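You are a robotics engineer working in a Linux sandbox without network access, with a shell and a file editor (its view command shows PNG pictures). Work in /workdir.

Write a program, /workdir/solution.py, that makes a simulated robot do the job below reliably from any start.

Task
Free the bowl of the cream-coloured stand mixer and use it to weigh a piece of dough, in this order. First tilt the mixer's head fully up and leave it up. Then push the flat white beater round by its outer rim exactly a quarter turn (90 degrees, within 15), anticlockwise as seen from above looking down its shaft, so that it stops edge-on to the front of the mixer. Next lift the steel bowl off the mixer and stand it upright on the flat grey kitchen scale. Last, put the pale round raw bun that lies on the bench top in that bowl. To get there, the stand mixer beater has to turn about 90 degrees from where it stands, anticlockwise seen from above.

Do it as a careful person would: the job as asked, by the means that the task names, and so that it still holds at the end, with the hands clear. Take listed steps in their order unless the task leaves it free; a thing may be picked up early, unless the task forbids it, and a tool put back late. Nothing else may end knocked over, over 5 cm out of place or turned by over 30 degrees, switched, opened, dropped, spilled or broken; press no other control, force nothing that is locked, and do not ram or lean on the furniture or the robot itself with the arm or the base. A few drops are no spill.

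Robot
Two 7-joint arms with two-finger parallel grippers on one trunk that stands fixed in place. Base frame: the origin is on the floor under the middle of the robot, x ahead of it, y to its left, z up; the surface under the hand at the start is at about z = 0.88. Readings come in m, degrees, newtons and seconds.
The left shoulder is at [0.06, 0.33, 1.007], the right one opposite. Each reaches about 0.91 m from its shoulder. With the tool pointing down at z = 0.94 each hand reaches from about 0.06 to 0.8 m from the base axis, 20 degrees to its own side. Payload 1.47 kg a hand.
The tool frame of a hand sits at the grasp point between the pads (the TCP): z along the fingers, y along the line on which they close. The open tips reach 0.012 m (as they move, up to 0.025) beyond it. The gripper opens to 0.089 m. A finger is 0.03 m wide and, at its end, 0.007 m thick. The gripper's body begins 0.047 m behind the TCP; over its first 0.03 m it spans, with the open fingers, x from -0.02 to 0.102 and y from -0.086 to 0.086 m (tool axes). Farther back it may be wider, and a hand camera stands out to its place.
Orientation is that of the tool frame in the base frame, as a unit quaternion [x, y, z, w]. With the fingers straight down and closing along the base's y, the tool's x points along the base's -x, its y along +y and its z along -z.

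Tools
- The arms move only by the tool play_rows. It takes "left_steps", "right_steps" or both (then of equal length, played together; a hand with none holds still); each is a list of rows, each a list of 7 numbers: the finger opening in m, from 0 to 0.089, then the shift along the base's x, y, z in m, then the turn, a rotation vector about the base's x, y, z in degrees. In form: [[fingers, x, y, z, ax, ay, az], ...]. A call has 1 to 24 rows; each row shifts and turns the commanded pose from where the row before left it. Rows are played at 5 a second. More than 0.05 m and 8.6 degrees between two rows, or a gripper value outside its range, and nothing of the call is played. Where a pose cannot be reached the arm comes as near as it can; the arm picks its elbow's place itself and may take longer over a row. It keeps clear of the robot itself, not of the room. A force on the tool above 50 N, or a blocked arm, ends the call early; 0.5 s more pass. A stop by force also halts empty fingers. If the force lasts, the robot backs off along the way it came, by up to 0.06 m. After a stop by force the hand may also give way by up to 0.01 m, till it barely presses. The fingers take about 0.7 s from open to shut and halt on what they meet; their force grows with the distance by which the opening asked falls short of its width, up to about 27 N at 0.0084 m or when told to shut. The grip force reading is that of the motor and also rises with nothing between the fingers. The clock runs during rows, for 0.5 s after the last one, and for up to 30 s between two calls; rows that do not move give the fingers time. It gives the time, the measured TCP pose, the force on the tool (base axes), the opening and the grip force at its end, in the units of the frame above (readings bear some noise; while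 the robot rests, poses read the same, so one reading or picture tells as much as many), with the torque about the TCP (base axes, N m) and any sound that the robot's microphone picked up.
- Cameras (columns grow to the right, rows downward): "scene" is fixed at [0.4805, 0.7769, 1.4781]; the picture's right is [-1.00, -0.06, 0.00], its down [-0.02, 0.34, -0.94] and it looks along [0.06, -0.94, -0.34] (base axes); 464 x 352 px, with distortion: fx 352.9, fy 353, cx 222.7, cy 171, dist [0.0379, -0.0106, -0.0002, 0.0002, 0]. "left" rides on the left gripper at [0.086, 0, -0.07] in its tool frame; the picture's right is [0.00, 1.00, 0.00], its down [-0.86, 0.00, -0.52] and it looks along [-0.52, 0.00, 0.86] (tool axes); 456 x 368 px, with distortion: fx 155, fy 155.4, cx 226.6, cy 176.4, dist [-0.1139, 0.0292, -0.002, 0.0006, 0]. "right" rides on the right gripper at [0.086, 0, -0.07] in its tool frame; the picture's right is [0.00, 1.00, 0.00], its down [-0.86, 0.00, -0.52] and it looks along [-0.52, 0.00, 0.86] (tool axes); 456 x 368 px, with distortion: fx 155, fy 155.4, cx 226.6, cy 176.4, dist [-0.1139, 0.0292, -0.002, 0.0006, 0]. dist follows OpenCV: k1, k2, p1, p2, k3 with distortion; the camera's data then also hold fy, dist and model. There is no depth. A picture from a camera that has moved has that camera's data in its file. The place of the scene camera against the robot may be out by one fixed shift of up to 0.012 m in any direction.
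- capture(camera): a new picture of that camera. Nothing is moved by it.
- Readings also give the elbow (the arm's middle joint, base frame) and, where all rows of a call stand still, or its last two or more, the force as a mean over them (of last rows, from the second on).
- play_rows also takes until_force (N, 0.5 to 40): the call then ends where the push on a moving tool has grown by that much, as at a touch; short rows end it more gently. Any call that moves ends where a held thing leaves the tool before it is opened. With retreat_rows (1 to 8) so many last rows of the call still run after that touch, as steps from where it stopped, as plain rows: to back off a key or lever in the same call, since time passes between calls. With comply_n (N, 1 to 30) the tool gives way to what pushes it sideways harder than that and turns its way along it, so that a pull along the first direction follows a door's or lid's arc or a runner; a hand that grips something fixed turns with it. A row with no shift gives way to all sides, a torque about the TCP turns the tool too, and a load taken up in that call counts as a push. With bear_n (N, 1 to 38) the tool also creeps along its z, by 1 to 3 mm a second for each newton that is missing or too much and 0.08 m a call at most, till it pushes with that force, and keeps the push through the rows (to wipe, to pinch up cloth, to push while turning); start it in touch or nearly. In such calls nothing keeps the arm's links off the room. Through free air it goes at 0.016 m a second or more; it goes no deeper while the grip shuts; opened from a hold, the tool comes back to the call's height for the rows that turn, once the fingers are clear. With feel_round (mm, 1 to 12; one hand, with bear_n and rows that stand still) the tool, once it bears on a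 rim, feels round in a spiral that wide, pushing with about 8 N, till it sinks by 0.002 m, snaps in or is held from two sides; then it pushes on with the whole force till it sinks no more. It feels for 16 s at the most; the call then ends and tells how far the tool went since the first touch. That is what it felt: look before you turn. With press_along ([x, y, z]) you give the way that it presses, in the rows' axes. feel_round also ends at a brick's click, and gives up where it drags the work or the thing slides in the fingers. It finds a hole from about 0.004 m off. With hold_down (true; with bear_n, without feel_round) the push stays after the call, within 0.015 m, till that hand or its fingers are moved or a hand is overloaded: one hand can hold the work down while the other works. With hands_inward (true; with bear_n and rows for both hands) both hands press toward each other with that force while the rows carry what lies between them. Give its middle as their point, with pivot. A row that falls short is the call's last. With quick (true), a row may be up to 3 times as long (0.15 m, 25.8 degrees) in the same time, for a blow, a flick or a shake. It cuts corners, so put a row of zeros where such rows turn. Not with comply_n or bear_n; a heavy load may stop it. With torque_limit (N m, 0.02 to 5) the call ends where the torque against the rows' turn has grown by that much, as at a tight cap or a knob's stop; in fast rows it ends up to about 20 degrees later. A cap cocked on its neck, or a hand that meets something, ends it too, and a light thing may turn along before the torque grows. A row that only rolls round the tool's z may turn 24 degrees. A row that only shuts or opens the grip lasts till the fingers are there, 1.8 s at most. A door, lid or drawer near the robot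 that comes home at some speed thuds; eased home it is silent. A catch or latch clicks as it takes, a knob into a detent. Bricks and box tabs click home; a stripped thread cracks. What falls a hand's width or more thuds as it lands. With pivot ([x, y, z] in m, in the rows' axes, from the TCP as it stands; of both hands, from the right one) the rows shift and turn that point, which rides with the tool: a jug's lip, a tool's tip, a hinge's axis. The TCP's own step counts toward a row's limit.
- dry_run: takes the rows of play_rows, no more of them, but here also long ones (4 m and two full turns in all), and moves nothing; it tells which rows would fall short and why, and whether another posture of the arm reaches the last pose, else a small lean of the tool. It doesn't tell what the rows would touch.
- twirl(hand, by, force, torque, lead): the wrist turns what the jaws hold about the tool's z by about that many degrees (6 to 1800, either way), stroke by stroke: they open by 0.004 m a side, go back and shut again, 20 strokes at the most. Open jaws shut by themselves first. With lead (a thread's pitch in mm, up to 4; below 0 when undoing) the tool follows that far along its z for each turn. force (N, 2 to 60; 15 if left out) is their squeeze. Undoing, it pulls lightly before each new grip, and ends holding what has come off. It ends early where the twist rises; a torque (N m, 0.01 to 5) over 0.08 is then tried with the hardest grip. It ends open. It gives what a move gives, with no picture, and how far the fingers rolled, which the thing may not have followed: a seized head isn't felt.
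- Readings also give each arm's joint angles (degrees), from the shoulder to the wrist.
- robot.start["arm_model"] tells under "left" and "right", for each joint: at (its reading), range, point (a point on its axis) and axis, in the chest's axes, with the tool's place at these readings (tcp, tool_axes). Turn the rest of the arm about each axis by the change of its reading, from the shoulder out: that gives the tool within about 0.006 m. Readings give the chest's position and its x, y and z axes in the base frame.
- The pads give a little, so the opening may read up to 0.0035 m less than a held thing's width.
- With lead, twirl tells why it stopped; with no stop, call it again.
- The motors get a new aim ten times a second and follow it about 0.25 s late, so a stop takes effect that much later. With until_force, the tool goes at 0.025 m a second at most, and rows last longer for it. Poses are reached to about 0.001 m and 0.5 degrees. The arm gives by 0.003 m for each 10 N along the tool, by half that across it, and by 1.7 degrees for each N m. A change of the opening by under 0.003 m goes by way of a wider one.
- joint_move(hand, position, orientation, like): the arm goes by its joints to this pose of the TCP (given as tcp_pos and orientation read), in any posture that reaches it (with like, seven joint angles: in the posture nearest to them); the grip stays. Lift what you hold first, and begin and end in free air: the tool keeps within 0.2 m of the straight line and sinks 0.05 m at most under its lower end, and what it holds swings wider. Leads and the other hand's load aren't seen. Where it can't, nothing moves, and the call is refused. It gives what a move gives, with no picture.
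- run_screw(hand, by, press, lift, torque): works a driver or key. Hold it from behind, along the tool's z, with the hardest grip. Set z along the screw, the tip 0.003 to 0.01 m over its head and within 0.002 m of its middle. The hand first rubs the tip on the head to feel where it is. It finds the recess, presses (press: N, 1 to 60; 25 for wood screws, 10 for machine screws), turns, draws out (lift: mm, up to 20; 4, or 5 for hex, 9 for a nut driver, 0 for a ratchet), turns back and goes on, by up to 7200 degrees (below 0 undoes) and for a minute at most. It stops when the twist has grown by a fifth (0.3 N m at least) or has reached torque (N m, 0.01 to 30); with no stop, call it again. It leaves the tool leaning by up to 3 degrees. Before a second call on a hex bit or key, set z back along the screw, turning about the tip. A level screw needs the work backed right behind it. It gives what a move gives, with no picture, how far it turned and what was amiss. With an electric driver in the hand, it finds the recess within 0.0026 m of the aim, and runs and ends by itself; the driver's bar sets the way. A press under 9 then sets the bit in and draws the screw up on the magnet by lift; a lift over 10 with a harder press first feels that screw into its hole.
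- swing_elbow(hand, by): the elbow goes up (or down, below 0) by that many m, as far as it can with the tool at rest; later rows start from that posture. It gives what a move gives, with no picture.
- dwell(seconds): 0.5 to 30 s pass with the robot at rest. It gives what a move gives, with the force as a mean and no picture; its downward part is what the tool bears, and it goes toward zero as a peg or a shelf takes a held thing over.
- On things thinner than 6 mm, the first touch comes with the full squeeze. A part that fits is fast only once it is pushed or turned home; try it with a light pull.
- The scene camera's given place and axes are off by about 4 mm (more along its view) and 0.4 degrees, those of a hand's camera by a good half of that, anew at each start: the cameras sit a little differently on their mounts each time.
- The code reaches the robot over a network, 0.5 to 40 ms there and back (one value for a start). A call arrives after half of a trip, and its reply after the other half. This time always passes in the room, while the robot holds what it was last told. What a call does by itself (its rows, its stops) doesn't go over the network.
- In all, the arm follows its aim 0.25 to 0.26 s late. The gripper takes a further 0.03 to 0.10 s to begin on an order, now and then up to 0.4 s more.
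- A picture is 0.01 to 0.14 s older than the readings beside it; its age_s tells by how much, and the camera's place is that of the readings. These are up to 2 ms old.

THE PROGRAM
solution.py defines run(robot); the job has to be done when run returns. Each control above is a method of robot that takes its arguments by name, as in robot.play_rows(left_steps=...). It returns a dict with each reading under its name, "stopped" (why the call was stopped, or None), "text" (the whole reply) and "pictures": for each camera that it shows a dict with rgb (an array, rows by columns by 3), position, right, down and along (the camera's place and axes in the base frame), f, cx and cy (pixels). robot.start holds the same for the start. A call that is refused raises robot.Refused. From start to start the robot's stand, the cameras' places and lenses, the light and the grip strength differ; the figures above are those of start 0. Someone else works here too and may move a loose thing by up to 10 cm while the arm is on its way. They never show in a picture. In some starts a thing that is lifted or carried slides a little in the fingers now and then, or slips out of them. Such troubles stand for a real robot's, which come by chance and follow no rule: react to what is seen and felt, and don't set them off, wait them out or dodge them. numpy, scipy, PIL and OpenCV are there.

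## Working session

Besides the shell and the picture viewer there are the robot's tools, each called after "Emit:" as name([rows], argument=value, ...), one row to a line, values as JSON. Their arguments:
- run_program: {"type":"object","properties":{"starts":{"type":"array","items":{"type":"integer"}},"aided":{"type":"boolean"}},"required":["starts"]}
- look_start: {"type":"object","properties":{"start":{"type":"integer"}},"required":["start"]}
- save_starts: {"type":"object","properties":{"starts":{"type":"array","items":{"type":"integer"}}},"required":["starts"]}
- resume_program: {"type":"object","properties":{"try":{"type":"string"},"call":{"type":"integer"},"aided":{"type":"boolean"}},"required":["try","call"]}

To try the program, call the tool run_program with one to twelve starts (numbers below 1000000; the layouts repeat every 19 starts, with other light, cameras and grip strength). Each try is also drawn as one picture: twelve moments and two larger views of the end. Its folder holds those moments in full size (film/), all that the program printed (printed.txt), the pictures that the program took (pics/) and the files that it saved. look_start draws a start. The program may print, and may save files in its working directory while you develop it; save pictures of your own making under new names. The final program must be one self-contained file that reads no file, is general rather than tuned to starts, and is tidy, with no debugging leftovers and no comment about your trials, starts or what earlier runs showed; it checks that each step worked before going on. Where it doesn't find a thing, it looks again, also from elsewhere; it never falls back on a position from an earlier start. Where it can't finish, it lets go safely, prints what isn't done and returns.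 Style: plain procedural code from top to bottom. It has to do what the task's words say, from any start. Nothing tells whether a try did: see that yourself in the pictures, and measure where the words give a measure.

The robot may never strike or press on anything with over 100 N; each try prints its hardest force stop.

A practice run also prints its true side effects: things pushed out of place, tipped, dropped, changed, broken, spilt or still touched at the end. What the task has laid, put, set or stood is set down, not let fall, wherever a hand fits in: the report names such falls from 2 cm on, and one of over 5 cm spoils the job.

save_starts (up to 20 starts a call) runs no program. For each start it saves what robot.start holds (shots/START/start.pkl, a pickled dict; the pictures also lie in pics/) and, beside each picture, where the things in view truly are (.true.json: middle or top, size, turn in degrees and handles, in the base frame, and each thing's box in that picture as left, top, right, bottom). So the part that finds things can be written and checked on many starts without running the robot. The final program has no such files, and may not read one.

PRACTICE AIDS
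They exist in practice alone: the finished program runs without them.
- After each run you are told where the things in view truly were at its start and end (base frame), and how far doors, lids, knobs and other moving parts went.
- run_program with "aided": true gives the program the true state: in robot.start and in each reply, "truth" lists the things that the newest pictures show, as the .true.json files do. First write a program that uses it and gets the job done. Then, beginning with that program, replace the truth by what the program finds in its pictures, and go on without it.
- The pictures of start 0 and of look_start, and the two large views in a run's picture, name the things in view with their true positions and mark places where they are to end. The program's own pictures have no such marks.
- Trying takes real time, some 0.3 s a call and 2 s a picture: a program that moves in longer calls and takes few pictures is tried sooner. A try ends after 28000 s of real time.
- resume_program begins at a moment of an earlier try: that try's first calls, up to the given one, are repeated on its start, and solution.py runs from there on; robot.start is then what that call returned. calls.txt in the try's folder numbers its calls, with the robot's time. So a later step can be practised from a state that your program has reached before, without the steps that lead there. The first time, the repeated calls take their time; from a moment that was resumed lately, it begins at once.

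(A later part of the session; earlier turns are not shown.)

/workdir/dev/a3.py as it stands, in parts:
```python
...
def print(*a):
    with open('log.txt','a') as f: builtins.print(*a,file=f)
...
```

Emit:
run_program(starts=[101,202,303,404,505,606,707,808,909,1010,1111,1212])

```text
start 101: the program ran to its end; ended at 245 s after 166 calls; force stops 0; side effects: none; picture: runs/031_start101/film.png
truly, at the start (base frame, m): stand mixer head middle [0.831, 0.14, 1.166], turned to -0.0 degrees (shut 0.0, open 50.0); stand mixer beater middle [0.75, 0.14, 1.011], turned to 0.0 degrees (shut 0.0, open 180.0); mixer bowl middle [0.75, 0.122, 0.996], turned -90.0 degrees; kitchen scale pan top [0.458, 0.01, 0.898], turned -90.0 degrees; raw bun middle [0.45, -0.2, 0.904]; microwave power dial middle [0.695, 0.392, 1.074], turned to 180.0 degrees (shut 0.0, open 180.0); tea towel middle [0.511, 0.51, 0.881], its own corners [[0.327, 0.649, 0.881], [0.325, 0.386, 0.881], [0.687, 0.377, 0.881], [0.69, 0.64, 0.881]], 100% lying open; kitchen scale tare button middle [0.354, -0.045, 0.899], slid to -0.0 (shut 0.0, open 0.002); kitchen cleaner bottle trigger middle [0.366, 0.758, 1.105], turned to -0.0 degrees (shut 0.0, open 20.0)
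truly, at the end (base frame, m): stand mixer head middle [0.916, 0.14, 1.242], turned to 49.9 degrees (shut 0.0, open 50.0); stand mixer beater middle [0.746, 0.14, 1.204], turned to 88.4 degrees (shut 0.0, open 180.0); mixer bowl middle [0.467, -0.002, 0.973], turned -77.0 degrees; raw bun middle [0.461, 0.01, 0.928]; microwave power dial middle [0.695, 0.392, 1.074], turned to 180.0 degrees (shut 0.0, open 180.0); kitchen scale tare button middle [0.354, -0.045, 0.899], slid to -0.0 (shut 0.0, open 0.002); tea towel middle [0.511, 0.51, 0.881], its own corners [[0.327, 0.649, 0.881], [0.325, 0.386, 0.881], [0.687, 0.377, 0.881], [0.69, 0.64, 0.881]], 100% lying open; microwave timer dial middle [0.695, 0.392, 0.977], turned to 0.0 degrees (shut 0.0, open 300.0); kitchen scale middle [0.44, 0.01, 0.889], turned -90.0 degrees
truly, parts that move: stand mixer head turns from 0 (shut) to 50 (open) degrees: -0 at the start, -0 to 50 on the way, 49.9 at the end; stand mixer beater turns from 0 (shut) to 180 (open) degrees: 0 at the start, 0 to 88.4 on the way, 88.4 at the end; microwave power dial turns from 0 (shut) to 180 (open) degrees: 180 at the start, 180 to 180 on the way, 180 at the end; kitchen scale tare button slides from 0 (shut) to 2 (open) mm: -0 at the start, -0 to -0 on the way, -0 at the end; kitchen cleaner bottle trigger turns from 0 (shut) to 20 (open) degrees: -0 at the start, -0 to -0 on the way, -0 at the end; microwave timer dial turns from 0 (shut) to 300 (open) degrees: 0 at the start, 0 to 0 on the way, 0 at the end; stand mixer speed dial turns from 0 (shut) to 120 (open) degrees: 0 at the start, 0 to 0 on the way, 0 at the end; microwave door turns from 0 (shut) to 100 (open) degrees: 0 at the start, 0 to 0 on the way, 0 at the end
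Done: the head is up, the beater is edge-on, and the bun lies in the bowl on the scale.

start 202: the program ran to its end; ended at 209 s after 137 calls; force stops 0; side effects: none; picture: runs/031_start202/film.png
truly, at the start (base frame, m): stand mixer head middle [0.831, 0.14, 1.166], turned to -0.0 degrees (shut 0.0, open 50.0); stand mixer beater middle [0.75, 0.14, 1.011], turned to 0.0 degrees (shut 0.0, open 180.0); mixer bowl middle [0.75, 0.122, 0.996], turned -90.0 degrees; kitchen scale pan top [0.458, 0.01, 0.898], turned -90.0 degrees; raw bun middle [0.45, -0.2, 0.904]; microwave power dial middle [0.695, 0.392, 1.074], turned to 180.0 degrees (shut 0.0, open 180.0); tea towel middle [0.511, 0.51, 0.881], its own corners [[0.327, 0.649, 0.881], [0.325, 0.386, 0.881], [0.687, 0.377, 0.881], [0.69, 0.64, 0.881]], 100% lying open; kitchen scale tare button middle [0.354, -0.045, 0.899], slid to -0.0 (shut 0.0, open 0.002); kitchen cleaner bottle trigger middle [0.366, 0.758, 1.105], turned to -0.0 degrees (shut 0.0, open 20.0)
truly, at the end (base frame, m): stand mixer head middle [0.916, 0.14, 1.242], turned to 49.9 degrees (shut 0.0, open 50.0); stand mixer beater middle [0.746, 0.14, 1.204], turned to 86.3 degrees (shut 0.0, open 180.0); mixer bowl middle [0.463, -0.01, 0.973], turned -86.0 degrees; raw bun middle [0.469, 0.021, 0.932]; microwave power dial middle [0.695, 0.392, 1.074], turned to 180.0 degrees (shut 0.0, open 180.0); kitchen scale tare button middle [0.354, -0.045, 0.899], slid to -0.0 (shut 0.0, open 0.002); tea towel middle [0.511, 0.51, 0.881], its own corners [[0.327, 0.649, 0.881], [0.325, 0.386, 0.881], [0.687, 0.377, 0.881], [0.69, 0.64, 0.881]], 100% lying open; microwave timer dial middle [0.695, 0.392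, 0.977], turned to 0.0 degrees (shut 0.0, open 300.0); kitchen scale middle [0.44, 0.01, 0.889], turned -90.0 degrees
truly, parts that move: stand mixer head turns from 0 (shut) to 50 (open) degrees: -0 at the start, -0 to 50 on the way, 49.9 at the end; stand mixer beater turns from 0 (shut) to 180 (open) degrees: 0 at the start, 0 to 86.3 on the way, 86.3 at the end; microwave power dial turns from 0 (shut) to 180 (open) degrees: 180 at the start, 180 to 180 on the way, 180 at the end; kitchen scale tare button slides from 0 (shut) to 2 (open) mm: -0 at the start, -0 to -0 on the way, -0 at the end; kitchen cleaner bottle trigger turns from 0 (shut) to 20 (open) degrees: -0 at the start, -0 to -0 on the way, -0 at the end; microwave timer dial turns from 0 (shut) to 300 (open) degrees: 0 at the start, 0 to 0 on the way, 0 at the end; stand mixer speed dial turns from 0 (shut) to 120 (open) degrees: 0 at the start, 0 to 0 on the way, 0 at the end; microwave door turns from 0 (shut) to 100 (open) degrees: 0 at the start, 0 to 0 on the way, 0 at the end
Done: the head is up, the beater is edge-on, and the bun lies in the bowl on the scale.

start 303: the program ran to its end; ended at 209 s after 136 calls; force stops 0; side effects: none; picture: runs/031_start303/film.png
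truly, at the start (base frame, m): stand mixer head middle [0.831, 0.19, 1.166], turned to -0.0 degrees (shut 0.0, open 50.0); stand mixer beater middle [0.75, 0.19, 1.011], turned to 0.0 degrees (shut 0.0, open 180.0); mixer bowl middle [0.75, 0.172, 0.996], turned -90.0 degrees; kitchen scale pan top [0.458, 0.06, 0.898], turned -90.0 degrees; raw bun middle [0.45, -0.15, 0.904]; microwave power dial middle [0.695, 0.442, 1.074], turned to 180.0 degrees (shut 0.0, open 180.0); kitchen scale middle [0.44, 0.06, 0.889], turned -90.0 degrees
truly, at the end (base frame, m): stand mixer head middle [0.916, 0.19, 1.242], turned to 49.9 degrees (shut 0.0, open 50.0); stand mixer beater middle [0.746, 0.19, 1.204], turned to 86.0 degrees (shut 0.0, open 180.0); mixer bowl middle [0.461, 0.041, 0.973], turned -85.0 degrees; raw bun middle [0.46, 0.056, 0.928]; microwave power dial middle [0.695, 0.442, 1.074], turned to 180.0 degrees (shut 0.0, open 180.0); kitchen scale tare button middle [0.354, 0.005, 0.899], slid to -0.0 (shut 0.0, open 0.002); microwave timer dial middle [0.695, 0.442, 0.977], turned to 0.0 degrees (shut 0.0, open 300.0); kitchen scale middle [0.44, 0.06, 0.889], turned -90.0 degrees; tea towel middle [0.511, 0.56, 0.881], its own corners [[0.327, 0.699, 0.881], [0.325, 0.436, 0.881], [0.687, 0.427, 0.881], [0.69, 0.69, 0.881]], 100% lying open
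truly, parts that move: stand mixer head turns from 0 (shut) to 50 (open) degrees: -0 at the start, -0 to 50 on the way, 49.9 at the end; stand mixer beater turns from 0 (shut) to 180 (open) degrees: 0 at the start, 0 to 86 on the way, 86 at the end; microwave power dial turns from 0 (shut) to 180 (open) degrees: 180 at the start, 180 to 180 on the way, 180 at the end; microwave timer dial turns from 0 (shut) to 300 (open) degrees: 0 at the start, 0 to 0 on the way, 0 at the end; kitchen scale tare button slides from 0 (shut) to 2 (open) mm: -0 at the start, -0 to -0 on the way, -0 at the end; stand mixer speed dial turns from 0 (shut) to 120 (open) degrees: 0 at the start, 0 to 0 on the way, 0 at the end; microwave door turns from 0 (shut) to 100 (open) degrees: 0 at the start, 0 to 0 on the way, 0 at the end; top steel cabinet drawer slides from 0 (shut) to 475 (open) mm: 0 at the start, 0 to 0 on the way, 0 at the end
Done: the head is up, the beater is edge-on, and the bun lies in the bowl on the scale.

start 404: the program ran to its end; ended at 204 s after 132 calls; force stops 0; side effects: none; picture: runs/031_start404/film.png
truly, at the start (base frame, m): stand mixer head middle [0.831, 0.19, 1.166], turned to -0.0 degrees (shut 0.0, open 50.0); stand mixer beater middle [0.75, 0.19, 1.011], turned to 0.0 degrees (shut 0.0, open 180.0); mixer bowl middle [0.75, 0.172, 0.996], turned -90.0 degrees; kitchen scale pan top [0.458, 0.06, 0.898], turned -90.0 degrees; raw bun middle [0.45, -0.15, 0.904]; microwave power dial middle [0.695, 0.442, 1.074], turned to 180.0 degrees (shut 0.0, open 180.0); kitchen scale middle [0.44, 0.06, 0.889], turned -90.0 degrees
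truly, at the end (base frame, m): stand mixer head middle [0.916, 0.19, 1.242], turned to 49.9 degrees (shut 0.0, open 50.0); stand mixer beater middle [0.746, 0.19, 1.204], turned to 89.4 degrees (shut 0.0, open 180.0); mixer bowl middle [0.466, 0.036, 0.973], turned -87.0 degrees; raw bun middle [0.466, 0.048, 0.928]; microwave power dial middle [0.695, 0.442, 1.074], turned to 180.0 degrees (shut 0.0, open 180.0); kitchen scale tare button middle [0.354, 0.005, 0.899], slid to -0.0 (shut 0.0, open 0.002); microwave timer dial middle [0.695, 0.442, 0.977], turned to 0.0 degrees (shut 0.0, open 300.0); kitchen scale middle [0.44, 0.06, 0.889], turned -90.0 degrees; tea towel middle [0.511, 0.56, 0.881], its own corners [[0.327, 0.699, 0.881], [0.325, 0.436, 0.881], [0.687, 0.427, 0.881], [0.69, 0.69, 0.881]], 100% lying open
truly, parts that move: stand mixer head turns from 0 (shut) to 50 (open) degrees: -0 at the start, -0 to 50 on the way, 49.9 at the end; stand mixer beater turns from 0 (shut) to 180 (open) degrees: 0 at the start, 0 to 89.4 on the way, 89.4 at the end; microwave power dial turns from 0 (shut) to 180 (open) degrees: 180 at the start, 180 to 180 on the way, 180 at the end; microwave timer dial turns from 0 (shut) to 300 (open) degrees: 0 at the start, 0 to 0 on the way, 0 at the end; kitchen scale tare button slides from 0 (shut) to 2 (open) mm: -0 at the start, -0 to -0 on the way, -0 at the end; stand mixer speed dial turns from 0 (shut) to 120 (open) degrees: 0 at the start, 0 to 0 on the way, 0 at the end; microwave door turns from 0 (shut) to 100 (open) degrees: 0 at the start, 0 to 0 on the way, 0 at the end; top steel cabinet drawer slides from 0 (shut) to 475 (open) mm: 0 at the start, 0 to 0 on the way, 0 at the end
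Done: the head is up, the beater is edge-on, and the bun lies in the bowl on the scale.

start 505: the program ran to its end; ended at 207 s after 136 calls; force stops 0; side effects: none; picture: runs/031_start505/film.png
truly, at the start (base frame, m): stand mixer head middle [0.831, 0.19, 1.166], turned to -0.0 degrees (shut 0.0, open 50.0); stand mixer beater middle [0.75, 0.19, 1.011], turned to 0.0 degrees (shut 0.0, open 180.0); mixer bowl middle [0.75, 0.172, 0.996], turned -90.0 degrees; kitchen scale pan top [0.458, 0.06, 0.898], turned -90.0 degrees; raw bun middle [0.45, -0.15, 0.904]; microwave power dial middle [0.695, 0.442, 1.074], turned to 180.0 degrees (shut 0.0, open 180.0); kitchen scale middle [0.44, 0.06, 0.889], turned -90.0 degrees
truly, at the end (base frame, m): stand mixer head middle [0.916, 0.19, 1.242], turned to 49.9 degrees (shut 0.0, open 50.0); stand mixer beater middle [0.746, 0.19, 1.204], turned to 88.4 degrees (shut 0.0, open 180.0); mixer bowl middle [0.46, 0.04, 0.973], turned -86.0 degrees; raw bun middle [0.458, 0.055, 0.928]; microwave power dial middle [0.695, 0.442, 1.074], turned to 180.0 degrees (shut 0.0, open 180.0); kitchen scale tare button middle [0.354, 0.005, 0.899], slid to -0.0 (shut 0.0, open 0.002); kitchen scale middle [0.44, 0.06, 0.889], turned -90.0 degrees; microwave timer dial middle [0.695, 0.442, 0.977], turned to 0.0 degrees (shut 0.0, open 300.0); tea towel middle [0.511, 0.56, 0.881], its own corners [[0.327, 0.699, 0.881], [0.325, 0.436, 0.881], [0.687, 0.427, 0.881], [0.69, 0.69, 0.881]], 100% lying open
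truly, parts that move: stand mixer head turns from 0 (shut) to 50 (open) degrees: -0 at the start, -0 to 50 on the way, 49.9 at the end; stand mixer beater turns from 0 (shut) to 180 (open) degrees: 0 at the start, 0 to 88.4 on the way, 88.4 at the end; microwave power dial turns from 0 (shut) to 180 (open) degrees: 180 at the start, 180 to 180 on the way, 180 at the end; microwave timer dial turns from 0 (shut) to 300 (open) degrees: 0 at the start, 0 to 0 on the way, 0 at the end; kitchen scale tare button slides from 0 (shut) to 2 (open) mm: -0 at the start, -0 to -0 on the way, -0 at the end; stand mixer speed dial turns from 0 (shut) to 120 (open) degrees: 0 at the start, 0 to 0 on the way, 0 at the end; microwave door turns from 0 (shut) to 100 (open) degrees: 0 at the start, 0 to 0 on the way, 0 at the end; top steel cabinet drawer slides from 0 (shut) to 475 (open) mm: 0 at the start, 0 to 0 on the way, 0 at the end
Done: the head is up, the beater is edge-on, and the bun lies in the bowl on the scale.

start 606: the program ran to its end; ended at 210 s after 144 calls; force stops 0; side effects: none; picture: runs/031_start606/film.png
truly, at the start (base frame, m): stand mixer head middle [0.831, 0.19, 1.166], turned to -0.0 degrees (shut 0.0, open 50.0); stand mixer beater middle [0.75, 0.19, 1.011], turned to 0.0 degrees (shut 0.0, open 180.0); mixer bowl middle [0.75, 0.172, 0.996], turned -90.0 degrees; kitchen scale pan top [0.458, 0.06, 0.898], turned -90.0 degrees; raw bun middle [0.45, -0.15, 0.904]; microwave power dial middle [0.695, 0.442, 1.074], turned to 180.0 degrees (shut 0.0, open 180.0); kitchen scale middle [0.44, 0.06, 0.889], turned -90.0 degrees
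truly, at the end (base frame, m): stand mixer head middle [0.916, 0.19, 1.242], turned to 49.9 degrees (shut 0.0, open 50.0); stand mixer beater middle [0.746, 0.19, 1.204], turned to 87.1 degrees (shut 0.0, open 180.0); mixer bowl middle [0.469, 0.04, 0.973], turned -90.0 degrees; raw bun middle [0.471, 0.054, 0.928]; microwave power dial middle [0.695, 0.442, 1.074], turned to 180.0 degrees (shut 0.0, open 180.0); kitchen scale tare button middle [0.354, 0.005, 0.899], slid to -0.0 (shut 0.0, open 0.002); microwave timer dial middle [0.695, 0.442, 0.977], turned to 0.0 degrees (shut 0.0, open 300.0); kitchen scale middle [0.44, 0.06, 0.889], turned -90.0 degrees
truly, parts that move: stand mixer head turns from 0 (shut) to 50 (open) degrees: -0 at the start, -0 to 50 on the way, 49.9 at the end; stand mixer beater turns from 0 (shut) to 180 (open) degrees: 0 at the start, 0 to 87.1 on the way, 87.1 at the end; microwave power dial turns from 0 (shut) to 180 (open) degrees: 180 at the start, 180 to 180 on the way, 180 at the end; microwave timer dial turns from 0 (shut) to 300 (open) degrees: 0 at the start, 0 to 0 on the way, 0 at the end; kitchen scale tare button slides from 0 (shut) to 2 (open) mm: -0 at the start, -0 to -0 on the way, -0 at the end; stand mixer speed dial turns from 0 (shut) to 120 (open) degrees: 0 at the start, 0 to 0 on the way, 0 at the end; microwave door turns from 0 (shut) to 100 (open) degrees: 0 at the start, 0 to 0 on the way, 0 at the end; top steel cabinet drawer slides from 0 (shut) to 475 (open) mm: 0 at the start, 0 to 0 on the way, 0 at the end
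Done: the head is up, the beater is edge-on, and the bun lies in the bowl on the scale.

start 707: the program ran to its end; ended at 210 s after 138 calls; force stops 0; side effects: none; picture: runs/031_start707/film.png
truly, at the start (base frame, m): stand mixer head middle [0.881, 0.14, 1.166], turned to -0.0 degrees (shut 0.0, open 50.0); stand mixer beater middle [0.8, 0.14, 1.011], turned to 0.0 degrees (shut 0.0, open 180.0); mixer bowl middle [0.8, 0.122, 0.996], turned -90.0 degrees; kitchen scale pan top [0.508, 0.01, 0.898], turned -90.0 degrees; raw bun middle [0.5, -0.2, 0.904]; kitchen scale tare button middle [0.404, -0.045, 0.899], slid to -0.0 (shut 0.0, open 0.002)
truly, at the end (base frame, m): stand mixer head middle [0.966, 0.14, 1.242], turned to 49.8 degrees (shut 0.0, open 50.0); stand mixer beater middle [0.796, 0.14, 1.204], turned to 89.8 degrees (shut 0.0, open 180.0); mixer bowl middle [0.509, -0.005, 0.973], turned -88.0 degrees; raw bun middle [0.504, 0.007, 0.928]; kitchen scale tare button middle [0.404, -0.045, 0.899], slid to -0.0 (shut 0.0, open 0.002); microwave power dial middle [0.745, 0.392, 1.074], turned to 180.0 degrees (shut 0.0, open 180.0); tea towel middle [0.561, 0.51, 0.881], its own corners [[0.377, 0.649, 0.881], [0.375, 0.386, 0.881], [0.737, 0.377, 0.881], [0.74, 0.64, 0.881]], 100% lying open
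truly, parts that move: stand mixer head turns from 0 (shut) to 50 (open) degrees: -0 at the start, -0 to 50 on the way, 49.8 at the end; stand mixer beater turns from 0 (shut) to 180 (open) degrees: 0 at the start, 0 to 89.8 on the way, 89.8 at the end; kitchen scale tare button slides from 0 (shut) to 2 (open) mm: -0 at the start, -0 to -0 on the way, -0 at the end; microwave power dial turns from 0 (shut) to 180 (open) degrees: 180 at the start, 180 to 180 on the way, 180 at the end; microwave timer dial turns from 0 (shut) to 300 (open) degrees: 0 at the start, 0 to 0 on the way, 0 at the end; stand mixer speed dial turns from 0 (shut) to 120 (open) degrees: 0 at the start, 0 to 0 on the way, 0 at the end; microwave door turns from 0 (shut) to 100 (open) degrees: 0 at the start, 0 to 0 on the way, 0 at the end; top steel cabinet drawer slides from 0 (shut) to 475 (open) mm: 0 at the start, 0 to 0 on the way, 0 at the end
Done: the head is up, the beater is edge-on, and the bun lies in the bowl on the scale.

start 808: the program ran to its end; ended at 205 s after 136 calls; force stops 0; side effects: none; picture: runs/031_start808/film.png
truly, at the start (base frame, m): stand mixer head middle [0.881, 0.14, 1.166], turned to -0.0 degrees (shut 0.0, open 50.0); stand mixer beater middle [0.8, 0.14, 1.011], turned to 0.0 degrees (shut 0.0, open 180.0); mixer bowl middle [0.8, 0.122, 0.996], turned -90.0 degrees; kitchen scale pan top [0.508, 0.01, 0.898], turned -90.0 degrees; raw bun middle [0.5, -0.2, 0.904]; kitchen scale tare button middle [0.404, -0.045, 0.899], slid to -0.0 (shut 0.0, open 0.002)
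truly, at the end (base frame, m): stand mixer head middle [0.966, 0.14, 1.242], turned to 49.9 degrees (shut 0.0, open 50.0); stand mixer beater middle [0.796, 0.14, 1.204], turned to 89.2 degrees (shut 0.0, open 180.0); mixer bowl middle [0.507, -0.005, 0.973], turned -85.0 degrees; raw bun middle [0.502, 0.009, 0.928]; kitchen scale tare button middle [0.404, -0.045, 0.899], slid to -0.0 (shut 0.0, open 0.002); microwave power dial middle [0.745, 0.392, 1.074], turned to 180.0 degrees (shut 0.0, open 180.0); tea towel middle [0.561, 0.51, 0.881], its own corners [[0.377, 0.649, 0.881], [0.375, 0.386, 0.881], [0.737, 0.377, 0.881], [0.74, 0.64, 0.881]], 100% lying open
truly, parts that move: stand mixer head turns from 0 (shut) to 50 (open) degrees: -0 at the start, -0 to 50 on the way, 49.9 at the end; stand mixer beater turns from 0 (shut) to 180 (open) degrees: 0 at the start, 0 to 89.2 on the way, 89.2 at the end; kitchen scale tare button slides from 0 (shut) to 2 (open) mm: -0 at the start, -0 to -0 on the way, -0 at the end; microwave power dial turns from 0 (shut) to 180 (open) degrees: 180 at the start, 180 to 180 on the way, 180 at the end; microwave timer dial turns from 0 (shut) to 300 (open) degrees: 0 at the start, 0 to 0 on the way, 0 at the end; stand mixer speed dial turns from 0 (shut) to 120 (open) degrees: 0 at the start, 0 to 0 on the way, 0 at the end; microwave door turns from 0 (shut) to 100 (open) degrees: 0 at the start, 0 to 0 on the way, 0 at the end; top steel cabinet drawer slides from 0 (shut) to 475 (open) mm: 0 at the start, 0 to 0 on the way, 0 at the end
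Done: the head is up, the beater is edge-on, and the bun lies in the bowl on the scale.

start 909: the program ran to its end; ended at 206 s after 135 calls; force stops 0; side effects: none; picture: runs/031_start909/film.png
truly, at the start (base frame, m): stand mixer head middle [0.881, 0.14, 1.166], turned to -0.0 degrees (shut 0.0, open 50.0); stand mixer beater middle [0.8, 0.14, 1.011], turned to 0.0 degrees (shut 0.0, open 180.0); mixer bowl middle [0.8, 0.122, 0.996], turned -90.0 degrees; kitchen scale pan top [0.508, 0.01, 0.898], turned -90.0 degrees; raw bun middle [0.5, -0.2, 0.904]; kitchen scale tare button middle [0.404, -0.045, 0.899], slid to -0.0 (shut 0.0, open 0.002)
truly, at the end (base frame, m): stand mixer head middle [0.966, 0.14, 1.242], turned to 49.9 degrees (shut 0.0, open 50.0); stand mixer beater middle [0.796, 0.14, 1.204], turned to 84.8 degrees (shut 0.0, open 180.0); mixer bowl middle [0.511, -0.014, 0.973], turned -86.0 degrees; raw bun middle [0.512, 0.004, 0.928]; kitchen scale tare button middle [0.404, -0.045, 0.899], slid to -0.0 (shut 0.0, open 0.002); microwave power dial middle [0.745, 0.392, 1.074], turned to 180.0 degrees (shut 0.0, open 180.0); tea towel middle [0.561, 0.51, 0.881], its own corners [[0.377, 0.649, 0.881], [0.375, 0.386, 0.881], [0.737, 0.377, 0.881], [0.74, 0.64, 0.881]], 100% lying open; kitchen scale middle [0.49, 0.01, 0.889], turned -90.0 degrees
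truly, parts that move: stand mixer head turns from 0 (shut) to 50 (open) degrees: -0 at the start, -0 to 50 on the way, 49.9 at the end; stand mixer beater turns from 0 (shut) to 180 (open) degrees: 0 at the start, 0 to 84.8 on the way, 84.8 at the end; kitchen scale tare button slides from 0 (shut) to 2 (open) mm: -0 at the start, -0 to -0 on the way, -0 at the end; microwave power dial turns from 0 (shut) to 180 (open) degrees: 180 at the start, 180 to 180 on the way, 180 at the end; microwave timer dial turns from 0 (shut) to 300 (open) degrees: 0 at the start, 0 to 0 on the way, 0 at the end; stand mixer speed dial turns from 0 (shut) to 120 (open) degrees: 0 at the start, 0 to 0 on the way, 0 at the end; microwave door turns from 0 (shut) to 100 (open) degrees: 0 at the start, 0 to 0 on the way, 0 at the end; top steel cabinet drawer slides from 0 (shut) to 475 (open) mm: 0 at the start, 0 to 0 on the way, 0 at the end
Done: the head is up, the beater is edge-on, and the bun lies in the bowl on the scale.

start 1010: the program ran to its end; ended at 257 s after 181 calls; force stops 0; side effects: none; picture: runs/031_start1010/film.png
truly, at the start (base frame, m): stand mixer head middle [0.831, 0.14, 1.166], turned to -0.0 degrees (shut 0.0, open 50.0); stand mixer beater middle [0.75, 0.14, 1.011], turned to 0.0 degrees (shut 0.0, open 180.0); mixer bowl middle [0.75, 0.122, 0.996], turned -90.0 degrees; kitchen scale pan top [0.458, 0.01, 0.898], turned -90.0 degrees; raw bun middle [0.45, -0.2, 0.904]; microwave power dial middle [0.695, 0.392, 1.074], turned to 180.0 degrees (shut 0.0, open 180.0); tea towel middle [0.511, 0.51, 0.881], its own corners [[0.327, 0.649, 0.881], [0.325, 0.386, 0.881], [0.687, 0.377, 0.881], [0.69, 0.64, 0.881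]], 100% lying open; kitchen scale tare button middle [0.354, -0.045, 0.899], slid to -0.0 (shut 0.0, open 0.002); kitchen cleaner bottle trigger middle [0.366, 0.758, 1.105], turned to -0.0 degrees (shut 0.0, open 20.0)
truly, at the end (base frame, m): stand mixer head middle [0.916, 0.14, 1.242], turned to 49.9 degrees (shut 0.0, open 50.0); stand mixer beater middle [0.746, 0.14, 1.204], turned to 92.3 degrees (shut 0.0, open 180.0); mixer bowl middle [0.462, -0.005, 0.973], turned -93.0 degrees; raw bun middle [0.468, 0.009, 0.928]; microwave power dial middle [0.695, 0.392, 1.074], turned to 180.0 degrees (shut 0.0, open 180.0); kitchen scale tare button middle [0.354, -0.045, 0.899], slid to -0.0 (shut 0.0, open 0.002); tea towel middle [0.511, 0.51, 0.881], its own corners [[0.327, 0.649, 0.881], [0.325, 0.386, 0.881], [0.687, 0.377, 0.881], [0.69, 0.64, 0.881]], 100% lying open; microwave timer dial middle [0.695, 0.392, 0.977], turned to 0.0 degrees (shut 0.0, open 300.0); kitchen scale middle [0.44, 0.01, 0.889], turned -90.0 degrees
truly, parts that move: stand mixer head turns from 0 (shut) to 50 (open) degrees: -0 at the start, -0 to 50 on the way, 49.9 at the end; stand mixer beater turns from 0 (shut) to 180 (open) degrees: 0 at the start, 0 to 92.3 on the way, 92.3 at the end; microwave power dial turns from 0 (shut) to 180 (open) degrees: 180 at the start, 180 to 180 on the way, 180 at the end; kitchen scale tare button slides from 0 (shut) to 2 (open) mm: -0 at the start, -0 to -0 on the way, -0 at the end; kitchen cleaner bottle trigger turns from 0 (shut) to 20 (open) degrees: -0 at the start, -0 to -0 on the way, -0 at the end; microwave timer dial turns from 0 (shut) to 300 (open) degrees: 0 at the start, 0 to 0 on the way, 0 at the end; stand mixer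 speed dial turns from 0 (shut) to 120 (open) degrees: 0 at the start, 0 to 0 on the way, 0 at the end; microwave door turns from 0 (shut) to 100 (open) degrees: 0 at the start, 0 to 0 on the way, 0 at the end
Done: the head is up, the beater is edge-on, and the bun lies in the bowl on the scale.

start 1111: the program ran to its end; ended at 235 s after 153 calls; force stops 0; side effects: none; picture: runs/031_start1111/film.png
truly, at the start (base frame, m): stand mixer head middle [0.831, 0.14, 1.166], turned to -0.0 degrees (shut 0.0, open 50.0); stand mixer beater middle [0.75, 0.14, 1.011], turned to 0.0 degrees (shut 0.0, open 180.0); mixer bowl middle [0.75, 0.122, 0.996], turned -90.0 degrees; kitchen scale pan top [0.458, 0.01, 0.898], turned -90.0 degrees; raw bun middle [0.45, -0.2, 0.904]; microwave power dial middle [0.695, 0.392, 1.074], turned to 180.0 degrees (shut 0.0, open 180.0); tea towel middle [0.511, 0.51, 0.881], its own corners [[0.327, 0.649, 0.881], [0.325, 0.386, 0.881], [0.687, 0.377, 0.881], [0.69, 0.64, 0.881]], 100% lying open; kitchen scale tare button middle [0.354, -0.045, 0.899], slid to -0.0 (shut 0.0, open 0.002); kitchen cleaner bottle trigger middle [0.366, 0.758, 1.105], turned to -0.0 degrees (shut 0.0, open 20.0)
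truly, at the end (base frame, m): stand mixer head middle [0.916, 0.14, 1.242], turned to 49.9 degrees (shut 0.0, open 50.0); stand mixer beater middle [0.746, 0.14, 1.204], turned to 91.4 degrees (shut 0.0, open 180.0); mixer bowl middle [0.46, -0.01, 0.973], turned -82.0 degrees; raw bun middle [0.458, 0.007, 0.928]; microwave power dial middle [0.695, 0.392, 1.074], turned to 180.0 degrees (shut 0.0, open 180.0); kitchen scale tare button middle [0.354, -0.045, 0.899], slid to -0.0 (shut 0.0, open 0.002); tea towel middle [0.511, 0.51, 0.881], its own corners [[0.327, 0.649, 0.881], [0.325, 0.386, 0.881], [0.687, 0.377, 0.881], [0.69, 0.64, 0.881]], 100% lying open; microwave timer dial middle [0.695, 0.392, 0.977], turned to 0.0 degrees (shut 0.0, open 300.0); kitchen scale middle [0.44, 0.01, 0.889], turned -90.0 degrees
truly, parts that move: stand mixer head turns from 0 (shut) to 50 (open) degrees: -0 at the start, -0 to 50 on the way, 49.9 at the end; stand mixer beater turns from 0 (shut) to 180 (open) degrees: 0 at the start, 0 to 91.4 on the way, 91.4 at the end; microwave power dial turns from 0 (shut) to 180 (open) degrees: 180 at the start, 180 to 180 on the way, 180 at the end; kitchen scale tare button slides from 0 (shut) to 2 (open) mm: -0 at the start, -0 to -0 on the way, -0 at the end; kitchen cleaner bottle trigger turns from 0 (shut) to 20 (open) degrees: -0 at the start, -0 to -0 on the way, -0 at the end; microwave timer dial turns from 0 (shut) to 300 (open) degrees: 0 at the start, 0 to 0 on the way, 0 at the end; stand mixer speed dial turns from 0 (shut) to 120 (open) degrees: 0 at the start, 0 to 0 on the way, 0 at the end; microwave door turns from 0 (shut) to 100 (open) degrees: 0 at the start, 0 to 0 on the way, 0 at the end
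Done: the head is up, the beater is edge-on, and the bun lies in the bowl on the scale.

start 1212: the program ran to its end; ended at 215 s after 144 calls; force stops 0; side effects: none; picture: runs/031_start1212/film.png
truly, at the start (base frame, m): stand mixer head middle [0.831, 0.14, 1.166], turned to -0.0 degrees (shut 0.0, open 50.0); stand mixer beater middle [0.75, 0.14, 1.011], turned to 0.0 degrees (shut 0.0, open 180.0); mixer bowl middle [0.75, 0.122, 0.996], turned -90.0 degrees; kitchen scale pan top [0.458, 0.01, 0.898], turned -90.0 degrees; raw bun middle [0.45, -0.2, 0.904]; microwave power dial middle [0.695, 0.392, 1.074], turned to 180.0 degrees (shut 0.0, open 180.0); tea towel middle [0.511, 0.51, 0.881], its own corners [[0.327, 0.649, 0.881], [0.325, 0.386, 0.881], [0.687, 0.377, 0.881], [0.69, 0.64, 0.881]], 100% lying open; kitchen scale tare button middle [0.354, -0.045, 0.899], slid to -0.0 (shut 0.0, open 0.002); kitchen cleaner bottle trigger middle [0.366, 0.758, 1.105], turned to -0.0 degrees (shut 0.0, open 20.0)
truly, at the end (base frame, m): stand mixer head middle [0.916, 0.14, 1.242], turned to 49.9 degrees (shut 0.0, open 50.0); stand mixer beater middle [0.746, 0.14, 1.204], turned to 90.8 degrees (shut 0.0, open 180.0); mixer bowl middle [0.461, -0.007, 0.973], turned -86.0 degrees; raw bun middle [0.458, 0.006, 0.928]; microwave power dial middle [0.695, 0.392, 1.074], turned to 180.0 degrees (shut 0.0, open 180.0); kitchen scale tare button middle [0.354, -0.045, 0.899], slid to -0.0 (shut 0.0, open 0.002); tea towel middle [0.511, 0.51, 0.881], its own corners [[0.327, 0.649, 0.881], [0.325, 0.386, 0.881], [0.687, 0.377, 0.881], [0.69, 0.64, 0.881]], 100% lying open; microwave timer dial middle [0.695, 0.392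, 0.977], turned to 0.0 degrees (shut 0.0, open 300.0); kitchen scale middle [0.44, 0.01, 0.889], turned -90.0 degrees
truly, parts that move: stand mixer head turns from 0 (shut) to 50 (open) degrees: -0 at the start, -0 to 50 on the way, 49.9 at the end; stand mixer beater turns from 0 (shut) to 180 (open) degrees: 0 at the start, 0 to 90.8 on the way, 90.8 at the end; microwave power dial turns from 0 (shut) to 180 (open) degrees: 180 at the start, 180 to 180 on the way, 180 at the end; kitchen scale tare button slides from 0 (shut) to 2 (open) mm: -0 at the start, -0 to -0 on the way, -0 at the end; kitchen cleaner bottle trigger turns from 0 (shut) to 20 (open) degrees: -0 at the start, -0 to -0 on the way, -0 at the end; microwave timer dial turns from 0 (shut) to 300 (open) degrees: 0 at the start, 0 to 0 on the way, 0 at the end; stand mixer speed dial turns from 0 (shut) to 120 (open) degrees: 0 at the start, 0 to 0 on the way, 0 at the end; microwave door turns from 0 (shut) to 100 (open) degrees: 0 at the start, 0 to 0 on the way, 0 at the end
Done: the head is up, the beater is edge-on, and the bun lies in the bowl on the scale.
```

```bash
cd /workdir; cmp dev/final.py solution.py && echo same; for r in runs/031_*; do cmp -s $r/solution.py solution.py || echo "differs $r"; echo "$r calls $(wc -l < $r/calls.txt) left-pics $(ls $r/pics | grep -c 'left.png') right-pics $(ls $r/pics | grep -c 'right.png')"; done; ls runs/031_start1010 runs/031_start1010/pics | head -90 | tr '\n' ' '; head -5 runs/031_start1010/calls.txt
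```

```text
same
runs/031_start101 calls 166 left-pics 16 right-pics 12
runs/031_start1010 calls 181 left-pics 16 right-pics 12
runs/031_start1111 calls 153 left-pics 18 right-pics 10
runs/031_start1212 calls 144 left-pics 14 right-pics 10
runs/031_start202 calls 137 left-pics 14 right-pics 10
runs/031_start303 calls 136 left-pics 14 right-pics 10
runs/031_start404 calls 132 left-pics 14 right-pics 10
runs/031_start505 calls 136 left-pics 14 right-pics 10
runs/031_start606 calls 144 left-pics 14 right-pics 11
runs/031_start707 calls 138 left-pics 14 right-pics 10
runs/031_start808 calls 136 left-pics 14 right-pics 10
runs/031_start909 calls 135 left-pics 14 right-pics 10
runs/031_start1010: calls.txt film film.png pics printed.txt solution.py  runs/031_start1010/pics: 000_left.json 000_left.png 000_right.json 000_right.png 000_scene.json 000_scene.png 003_left.json 003_left.png 006_left.json 006_left.png 008_left.json 008_left.png 011_left.json 011_left.png 013_left.json 013_left.png 058_left.json 058_left.png 060_left.json 060_left.png 070_left.json 070_left.png 073_left.json 073_left.png 078_right.json 078_right.png 080_left.json 080_left.png 083_left.json 083_left.png 132_right.json 132_right.png 134_left.json 134_left.png 136_left.json 136_left.png 154_right.json 154_right.png 158_right.json 158_right.png 163_right.json 163_right.png 175_right.json 175_right.png 177_left.json 177_left.png 179_left.json 179_left.png 183_right.json 183_right.png 189_right.json 189_right.png 191_right.json 191_right.png 201_right.json 201_right.png 212_right.json 212_right.png 1 1.4 s joint_move
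2 2.7 s play_rows
3 2.7 s capture
4 6.0 s play_rows
5 6.0 s capture
```

View /workdir/runs/031_start1010/film.png

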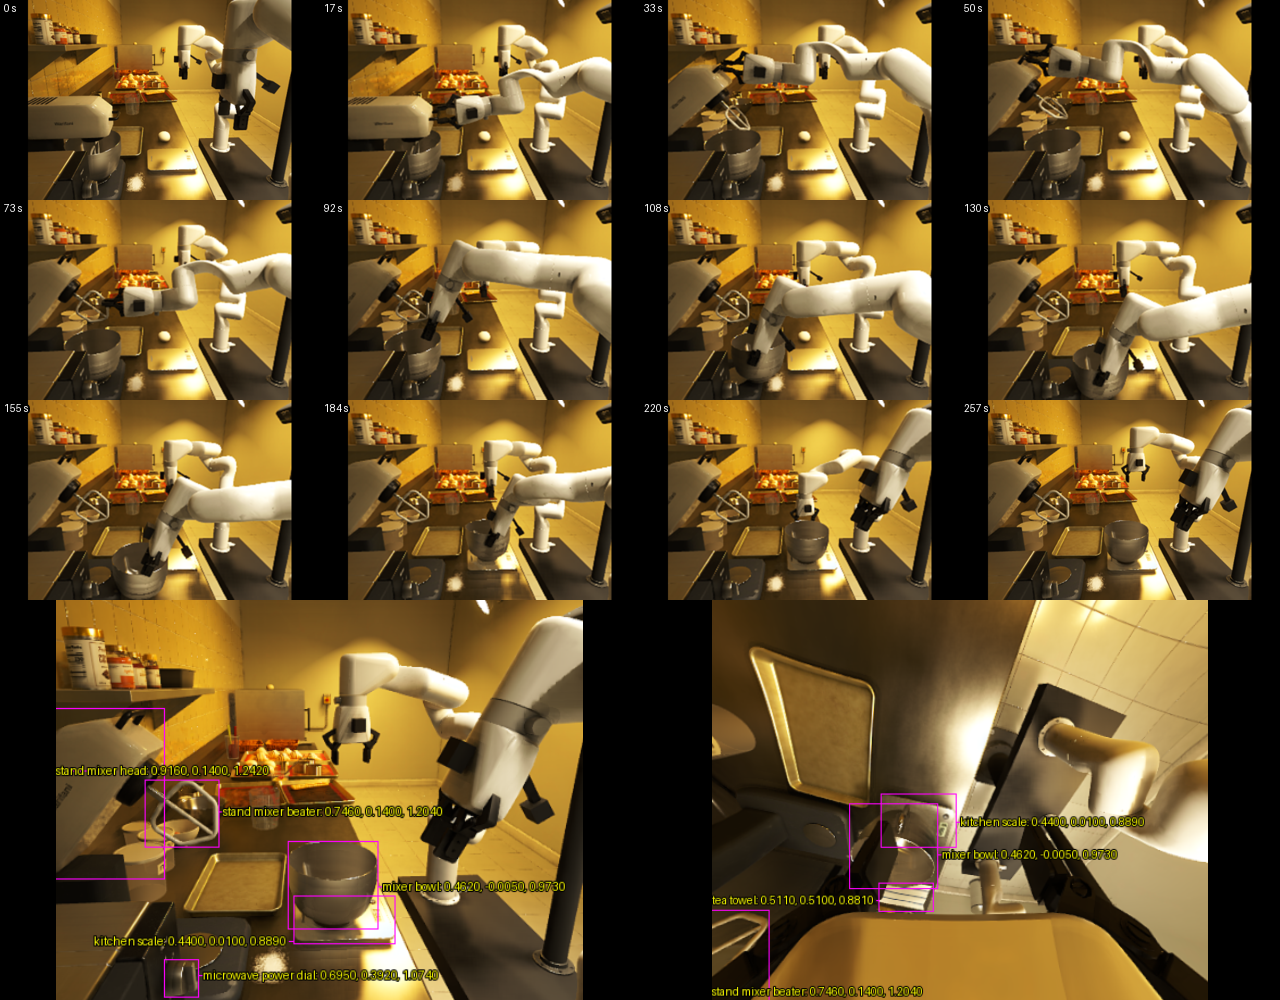

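```bash
cd /workdir; python - <<'E'
for s in (303,101,1010,1111,202,606,1212):
    L=[l.split() for l in open(f'runs/031_start{s}/calls.txt')]
    j=[i for i,l in enumerate(L) if l[3]=='joint_move'][-1]
    o=[];p=float(L[j][1])
    for l in L[j+1:]:
        t=float(l[1]);k={'play_rows':'p','capture':'C','dwell':'d','dry_run':'y'}.get(l[3],l[3])
        o.append(f'{l[0]}:p{t-p:.1f}' if k=='p' and t-p>1.45 else k);p=t
    print(s,'from',j+1,' '.join(o),'\n')
E
```

```text
303 from 64 65:p1.7 C 67:p2.8 C p C 71:p2.3 72:p3.4 73:p1.8 p p p d 78:p4.5 d 80:p4.3 d 82:p1.7 d 84:p4.3 d p C 88:p4.7 d p C d 93:p1.7 d p d p d 99:p2.6 100:p1.9 p C 103:p1.7 C p C 107:p3.1 p C y 111:p5.4 112:p3.7 113:p5.7 C 115:p2.2 C 117:p2.4 118:p1.8 p d d d 123:p2.2 124:p2.3 C d d d y 130:p1.6 131:p7.8 132:p1.6 133:p3.3 134:p1.6 C 136:p2.6 

101 from 68 69:p1.8 C 71:p2.8 C p C 75:p2.3 76:p3.4 77:p1.7 p p p d 82:p4.3 d 84:p4.1 d 86:p1.6 d 88:p4.4 d p C 92:p3.4 d p d p d p d 100:p2.8 101:p1.7 p C 104:p1.6 C p C 108:p2.0 109:p3.4 110:p1.7 p p p 114:p1.5 d p C 118:p2.5 d p C d 123:p1.6 d p d p d 129:p2.6 130:p1.7 p C 133:p1.6 C p C 137:p3.4 p C y 141:p5.3 142:p3.7 143:p5.7 C 145:p2.2 C 147:p2.4 148:p1.7 p d d d 153:p2.1 154:p2.3 C d d d y 160:p1.5 161:p7.9 162:p1.5 163:p3.4 164:p1.5 C 166:p2.6 

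1010 from 62 63:p1.7 C 65:p2.8 C 67:p1.5 C 69:p2.1 70:p3.3 71:p1.7 p p p d 76:p4.4 p p p p d 82:p4.7 d 84:p3.4 d p d p d p d p d p d p d p d p d p d p d 106:p2.3 107:p1.7 p C 110:p1.9 C p C 114:p2.5 115:p3.3 116:p1.7 p p p p p d p d 125:p4.3 d p C 129:p4.6 d p C 133:p2.2 d p C d 138:p1.9 d p d p d 144:p2.1 145:p1.7 p C 148:p1.7 C p C 152:p3.1 p C y 156:p5.3 157:p2.5 158:p5.6 C 160:p2.2 C 162:p2.4 163:p1.7 p d d d 168:p2.1 169:p2.3 C d d d y 175:p1.5 176:p8.0 177:p1.7 178:p3.5 179:p1.5 C 181:p2.4 

1111 from 81 82:p1.7 C 84:p2.7 C p C 88:p2.5 89:p3.3 90:p1.7 p p p d 95:p4.3 d 97:p4.3 d 99:p1.6 d 101:p4.3 d p C 105:p4.6 d p C d 110:p1.5 d p d p d 116:p2.6 117:p1.9 p C 120:p1.6 C p C 124:p3.3 p C y 128:p5.3 129:p3.7 130:p5.6 C 132:p2.2 C 134:p2.4 135:p1.7 p d d d 140:p2.1 141:p2.3 C d d d y 147:p1.6 148:p7.9 149:p1.5 150:p3.3 151:p1.5 C 153:p2.4 

202 from 64 65:p1.7 C 67:p2.9 C 69:p1.5 C 71:p2.2 72:p3.4 73:p1.7 p p p p p p d 81:p4.3 d 83:p4.0 d 85:p1.6 d 87:p4.4 d p C 91:p4.7 d p C d 96:p2.4 d p d 100:p2.6 101:p1.7 p C 104:p1.7 C p C 108:p3.2 p C y 112:p5.4 113:p3.7 114:p5.6 C 116:p2.1 C 118:p2.4 119:p1.7 p d d d 124:p2.1 125:p2.4 C d d d y 131:p1.5 132:p7.8 133:p1.7 134:p3.4 135:p1.5 C 137:p2.4 

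606 from 70 71:p1.7 C 73:p2.7 C p C 77:p2.5 78:p3.4 79:p1.7 p p p d 84:p4.3 d 86:p3.8 d 88:p1.6 d 90:p4.3 d p C 94:p4.6 d p C p d p C d 103:p1.6 d p d 107:p2.1 108:p1.7 p C 111:p1.7 C p C 115:p2.9 p C y 119:p5.3 120:p3.7 121:p5.4 C 123:p2.2 C 125:p2.5 126:p1.7 p d d d 131:p2.1 132:p2.3 C d d d y 138:p1.5 139:p8.0 140:p1.5 141:p3.3 142:p1.5 C 144:p2.8 

1212 from 72 73:p1.7 C 75:p3.1 C 77:p1.5 C 79:p2.2 80:p3.3 81:p1.7 p p p d 86:p4.3 d 88:p4.2 d 90:p1.6 d 92:p4.3 d p C 96:p4.4 d p C d 101:p1.8 d p d p d 107:p2.6 108:p1.7 p C 111:p1.7 C p C 115:p3.1 p C y 119:p5.3 120:p3.7 121:p5.7 C 123:p2.1 C 125:p2.5 126:p1.7 p d d d 131:p2.1 132:p2.4 C d d d y 138:p1.5 139:p7.8 140:p1.7 141:p3.4 142:p1.5 C 144:p2.4 
```

```bash
cd /workdir; python - <<'E'
for s in (303,1111):
    L=[l.split() for l in open(f'runs/031_start{s}/calls.txt')]
    j=[i for i,l in enumerate(L) if l[3]=='joint_move'][-1]
    o=[];p=0
    for l in L[:j+1]:
        t=float(l[1]);k={'play_rows':'p','capture':'C','dwell':'d','dry_run':'y'}.get(l[3],l[3])
        o.append(f'{l[0]}:p{t-p:.1f}' if k=='p' and t-p>1.45 else k);p=t
    print(s,' '.join(o),'\n')
E
cat > solution.py <<'E'
def run(robot):
    s = robot.start
    print(s['stopped'], {k: s[k] for k in ('time', 'left_tcp_pos', 'left_ft_force', 'left_opening', 'left_gripper_force')})
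E
```

```text
303 joint_move p C 4:p3.4 C 6:p4.0 C p C 10:p1.5 C 12:p2.1 13:p3.2 14:p1.7 d 16:p1.6 d 18:p1.5 d 20:p1.5 d 22:p1.5 d 24:p1.6 d 26:p1.6 d p d p d p d p d p d p d p d p d p d p 47:p2.0 48:p1.5 49:p2.2 C p C 53:p4.2 54:p3.4 55:p5.4 p p 58:p1.8 p C p C 63:p4.5 joint_move 

1111 joint_move p C 4:p3.3 C 6:p3.8 C p C p C 12:p2.1 13:p3.1 14:p2.4 d 16:p1.6 d 18:p1.5 d 20:p1.5 d 22:p1.5 d 24:p1.6 d 26:p1.5 d p d p d p d p d p d p d p d p d p d p 47:p1.9 p 49:p2.9 C p C 53:p4.3 54:p3.5 55:p3.9 p 57:p1.7 p C p C 62:p3.6 63:p3.5 64:p4.2 p 66:p1.7 p C p C 71:p3.7 72:p3.5 73:p1.6 p 75:p1.7 p C p C 80:p4.2 joint_move 
```

Emit:
resume_program(try="runs/031_start101", call=92, aided=true)

```text
start 101: the program ran to its end; ended at 137 s after 0 calls; force stops 0; side effects: mixer bowl is still touched; picture: runs/032_start101/film.png
truly, at the start (base frame, m): stand mixer head middle [0.831, 0.14, 1.166], turned to -0.0 degrees (shut 0.0, open 50.0); stand mixer beater middle [0.75, 0.14, 1.011], turned to 0.0 degrees (shut 0.0, open 180.0); mixer bowl middle [0.75, 0.122, 0.996], turned -90.0 degrees; kitchen scale pan top [0.458, 0.01, 0.898], turned -90.0 degrees; raw bun middle [0.45, -0.2, 0.904]; microwave power dial middle [0.695, 0.392, 1.074], turned to 180.0 degrees (shut 0.0, open 180.0); tea towel middle [0.511, 0.51, 0.881], its own corners [[0.327, 0.649, 0.881], [0.325, 0.386, 0.881], [0.687, 0.377, 0.881], [0.69, 0.64, 0.881]], 100% lying open; kitchen scale tare button middle [0.354, -0.045, 0.899], slid to -0.0 (shut 0.0, open 0.002); kitchen cleaner bottle trigger middle [0.366, 0.758, 1.105], turned to -0.0 degrees (shut 0.0, open 20.0)
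truly, at the end (base frame, m): stand mixer head middle [0.916, 0.14, 1.242], turned to 49.9 degrees (shut 0.0, open 50.0); stand mixer beater middle [0.746, 0.14, 1.204], turned to 88.4 degrees (shut 0.0, open 180.0); mixer bowl middle [0.483, 0.016, 0.978], turned -83.0 degrees; kitchen scale pan top [0.458, 0.01, 0.898], turned -90.0 degrees; raw bun middle [0.45, -0.2, 0.904]; mixer bowl top [0.482, 0.036, 0.909], turned -83.0 degrees; kitchen scale middle [0.44, 0.01, 0.889], turned -90.0 degrees; kitchen scale tare button middle [0.354, -0.045, 0.899], slid to -0.0 (shut 0.0, open 0.002); microwave power dial middle [0.695, 0.392, 1.074], turned to 180.0 degrees (shut 0.0, open 180.0); microwave timer dial middle [0.695, 0.392, 0.977], turned to 0.0 degrees (shut 0.0, open 300.0); small baking tray middle [0.695, -0.18, 0.893], turned -92.0 degrees; stand mixer middle [0.82, 0.14, 0.992], turned -90.0 degrees; tea towel middle [0.511, 0.51, 0.881], its own corners [[0.327, 0.649, 0.881], [0.325, 0.386, 0.881], [0.687, 0.377, 0.881], [0.69, 0.64, 0.881]], 100% lying open
truly, parts that move: stand mixer head turns from 0 (shut) to 50 (open) degrees: -0 at the start, -0 to 50 on the way, 49.9 at the end; stand mixer beater turns from 0 (shut) to 180 (open) degrees: 0 at the start, 0 to 88.4 on the way, 88.4 at the end; microwave power dial turns from 0 (shut) to 180 (open) degrees: 180 at the start, 180 to 180 on the way, 180 at the end; kitchen scale tare button slides from 0 (shut) to 2 (open) mm: -0 at the start, -0 to -0 on the way, -0 at the end; kitchen cleaner bottle trigger turns from 0 (shut) to 20 (open) degrees: -0 at the start, -0 to -0 on the way, -0 at the end; microwave timer dial turns from 0 (shut) to 300 (open) degrees: 0 at the start, 0 to 0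 on the way, 0 at the end; microwave door turns from 0 (shut) to 100 (open) degrees: 0 at the start, 0 to 0 on the way, 0 at the end; top steel cabinet drawer slides from 0 (shut) to 475 (open) mm: 0 at the start, 0 to 0 on the way, 0 at the end
stopped in row 6 (left hand): the force on the tool changed by as much as was asked; the commanded pose now lies on the row's line, as far along as the tool got {'time': 136.6, 'left_tcp_pos': [0.4793, 0.1284, 1.0384], 'left_ft_force': [-0.1, -0.4, -5.0], 'left_opening': 0.0056, 'left_gripper_force': 24.2}
```

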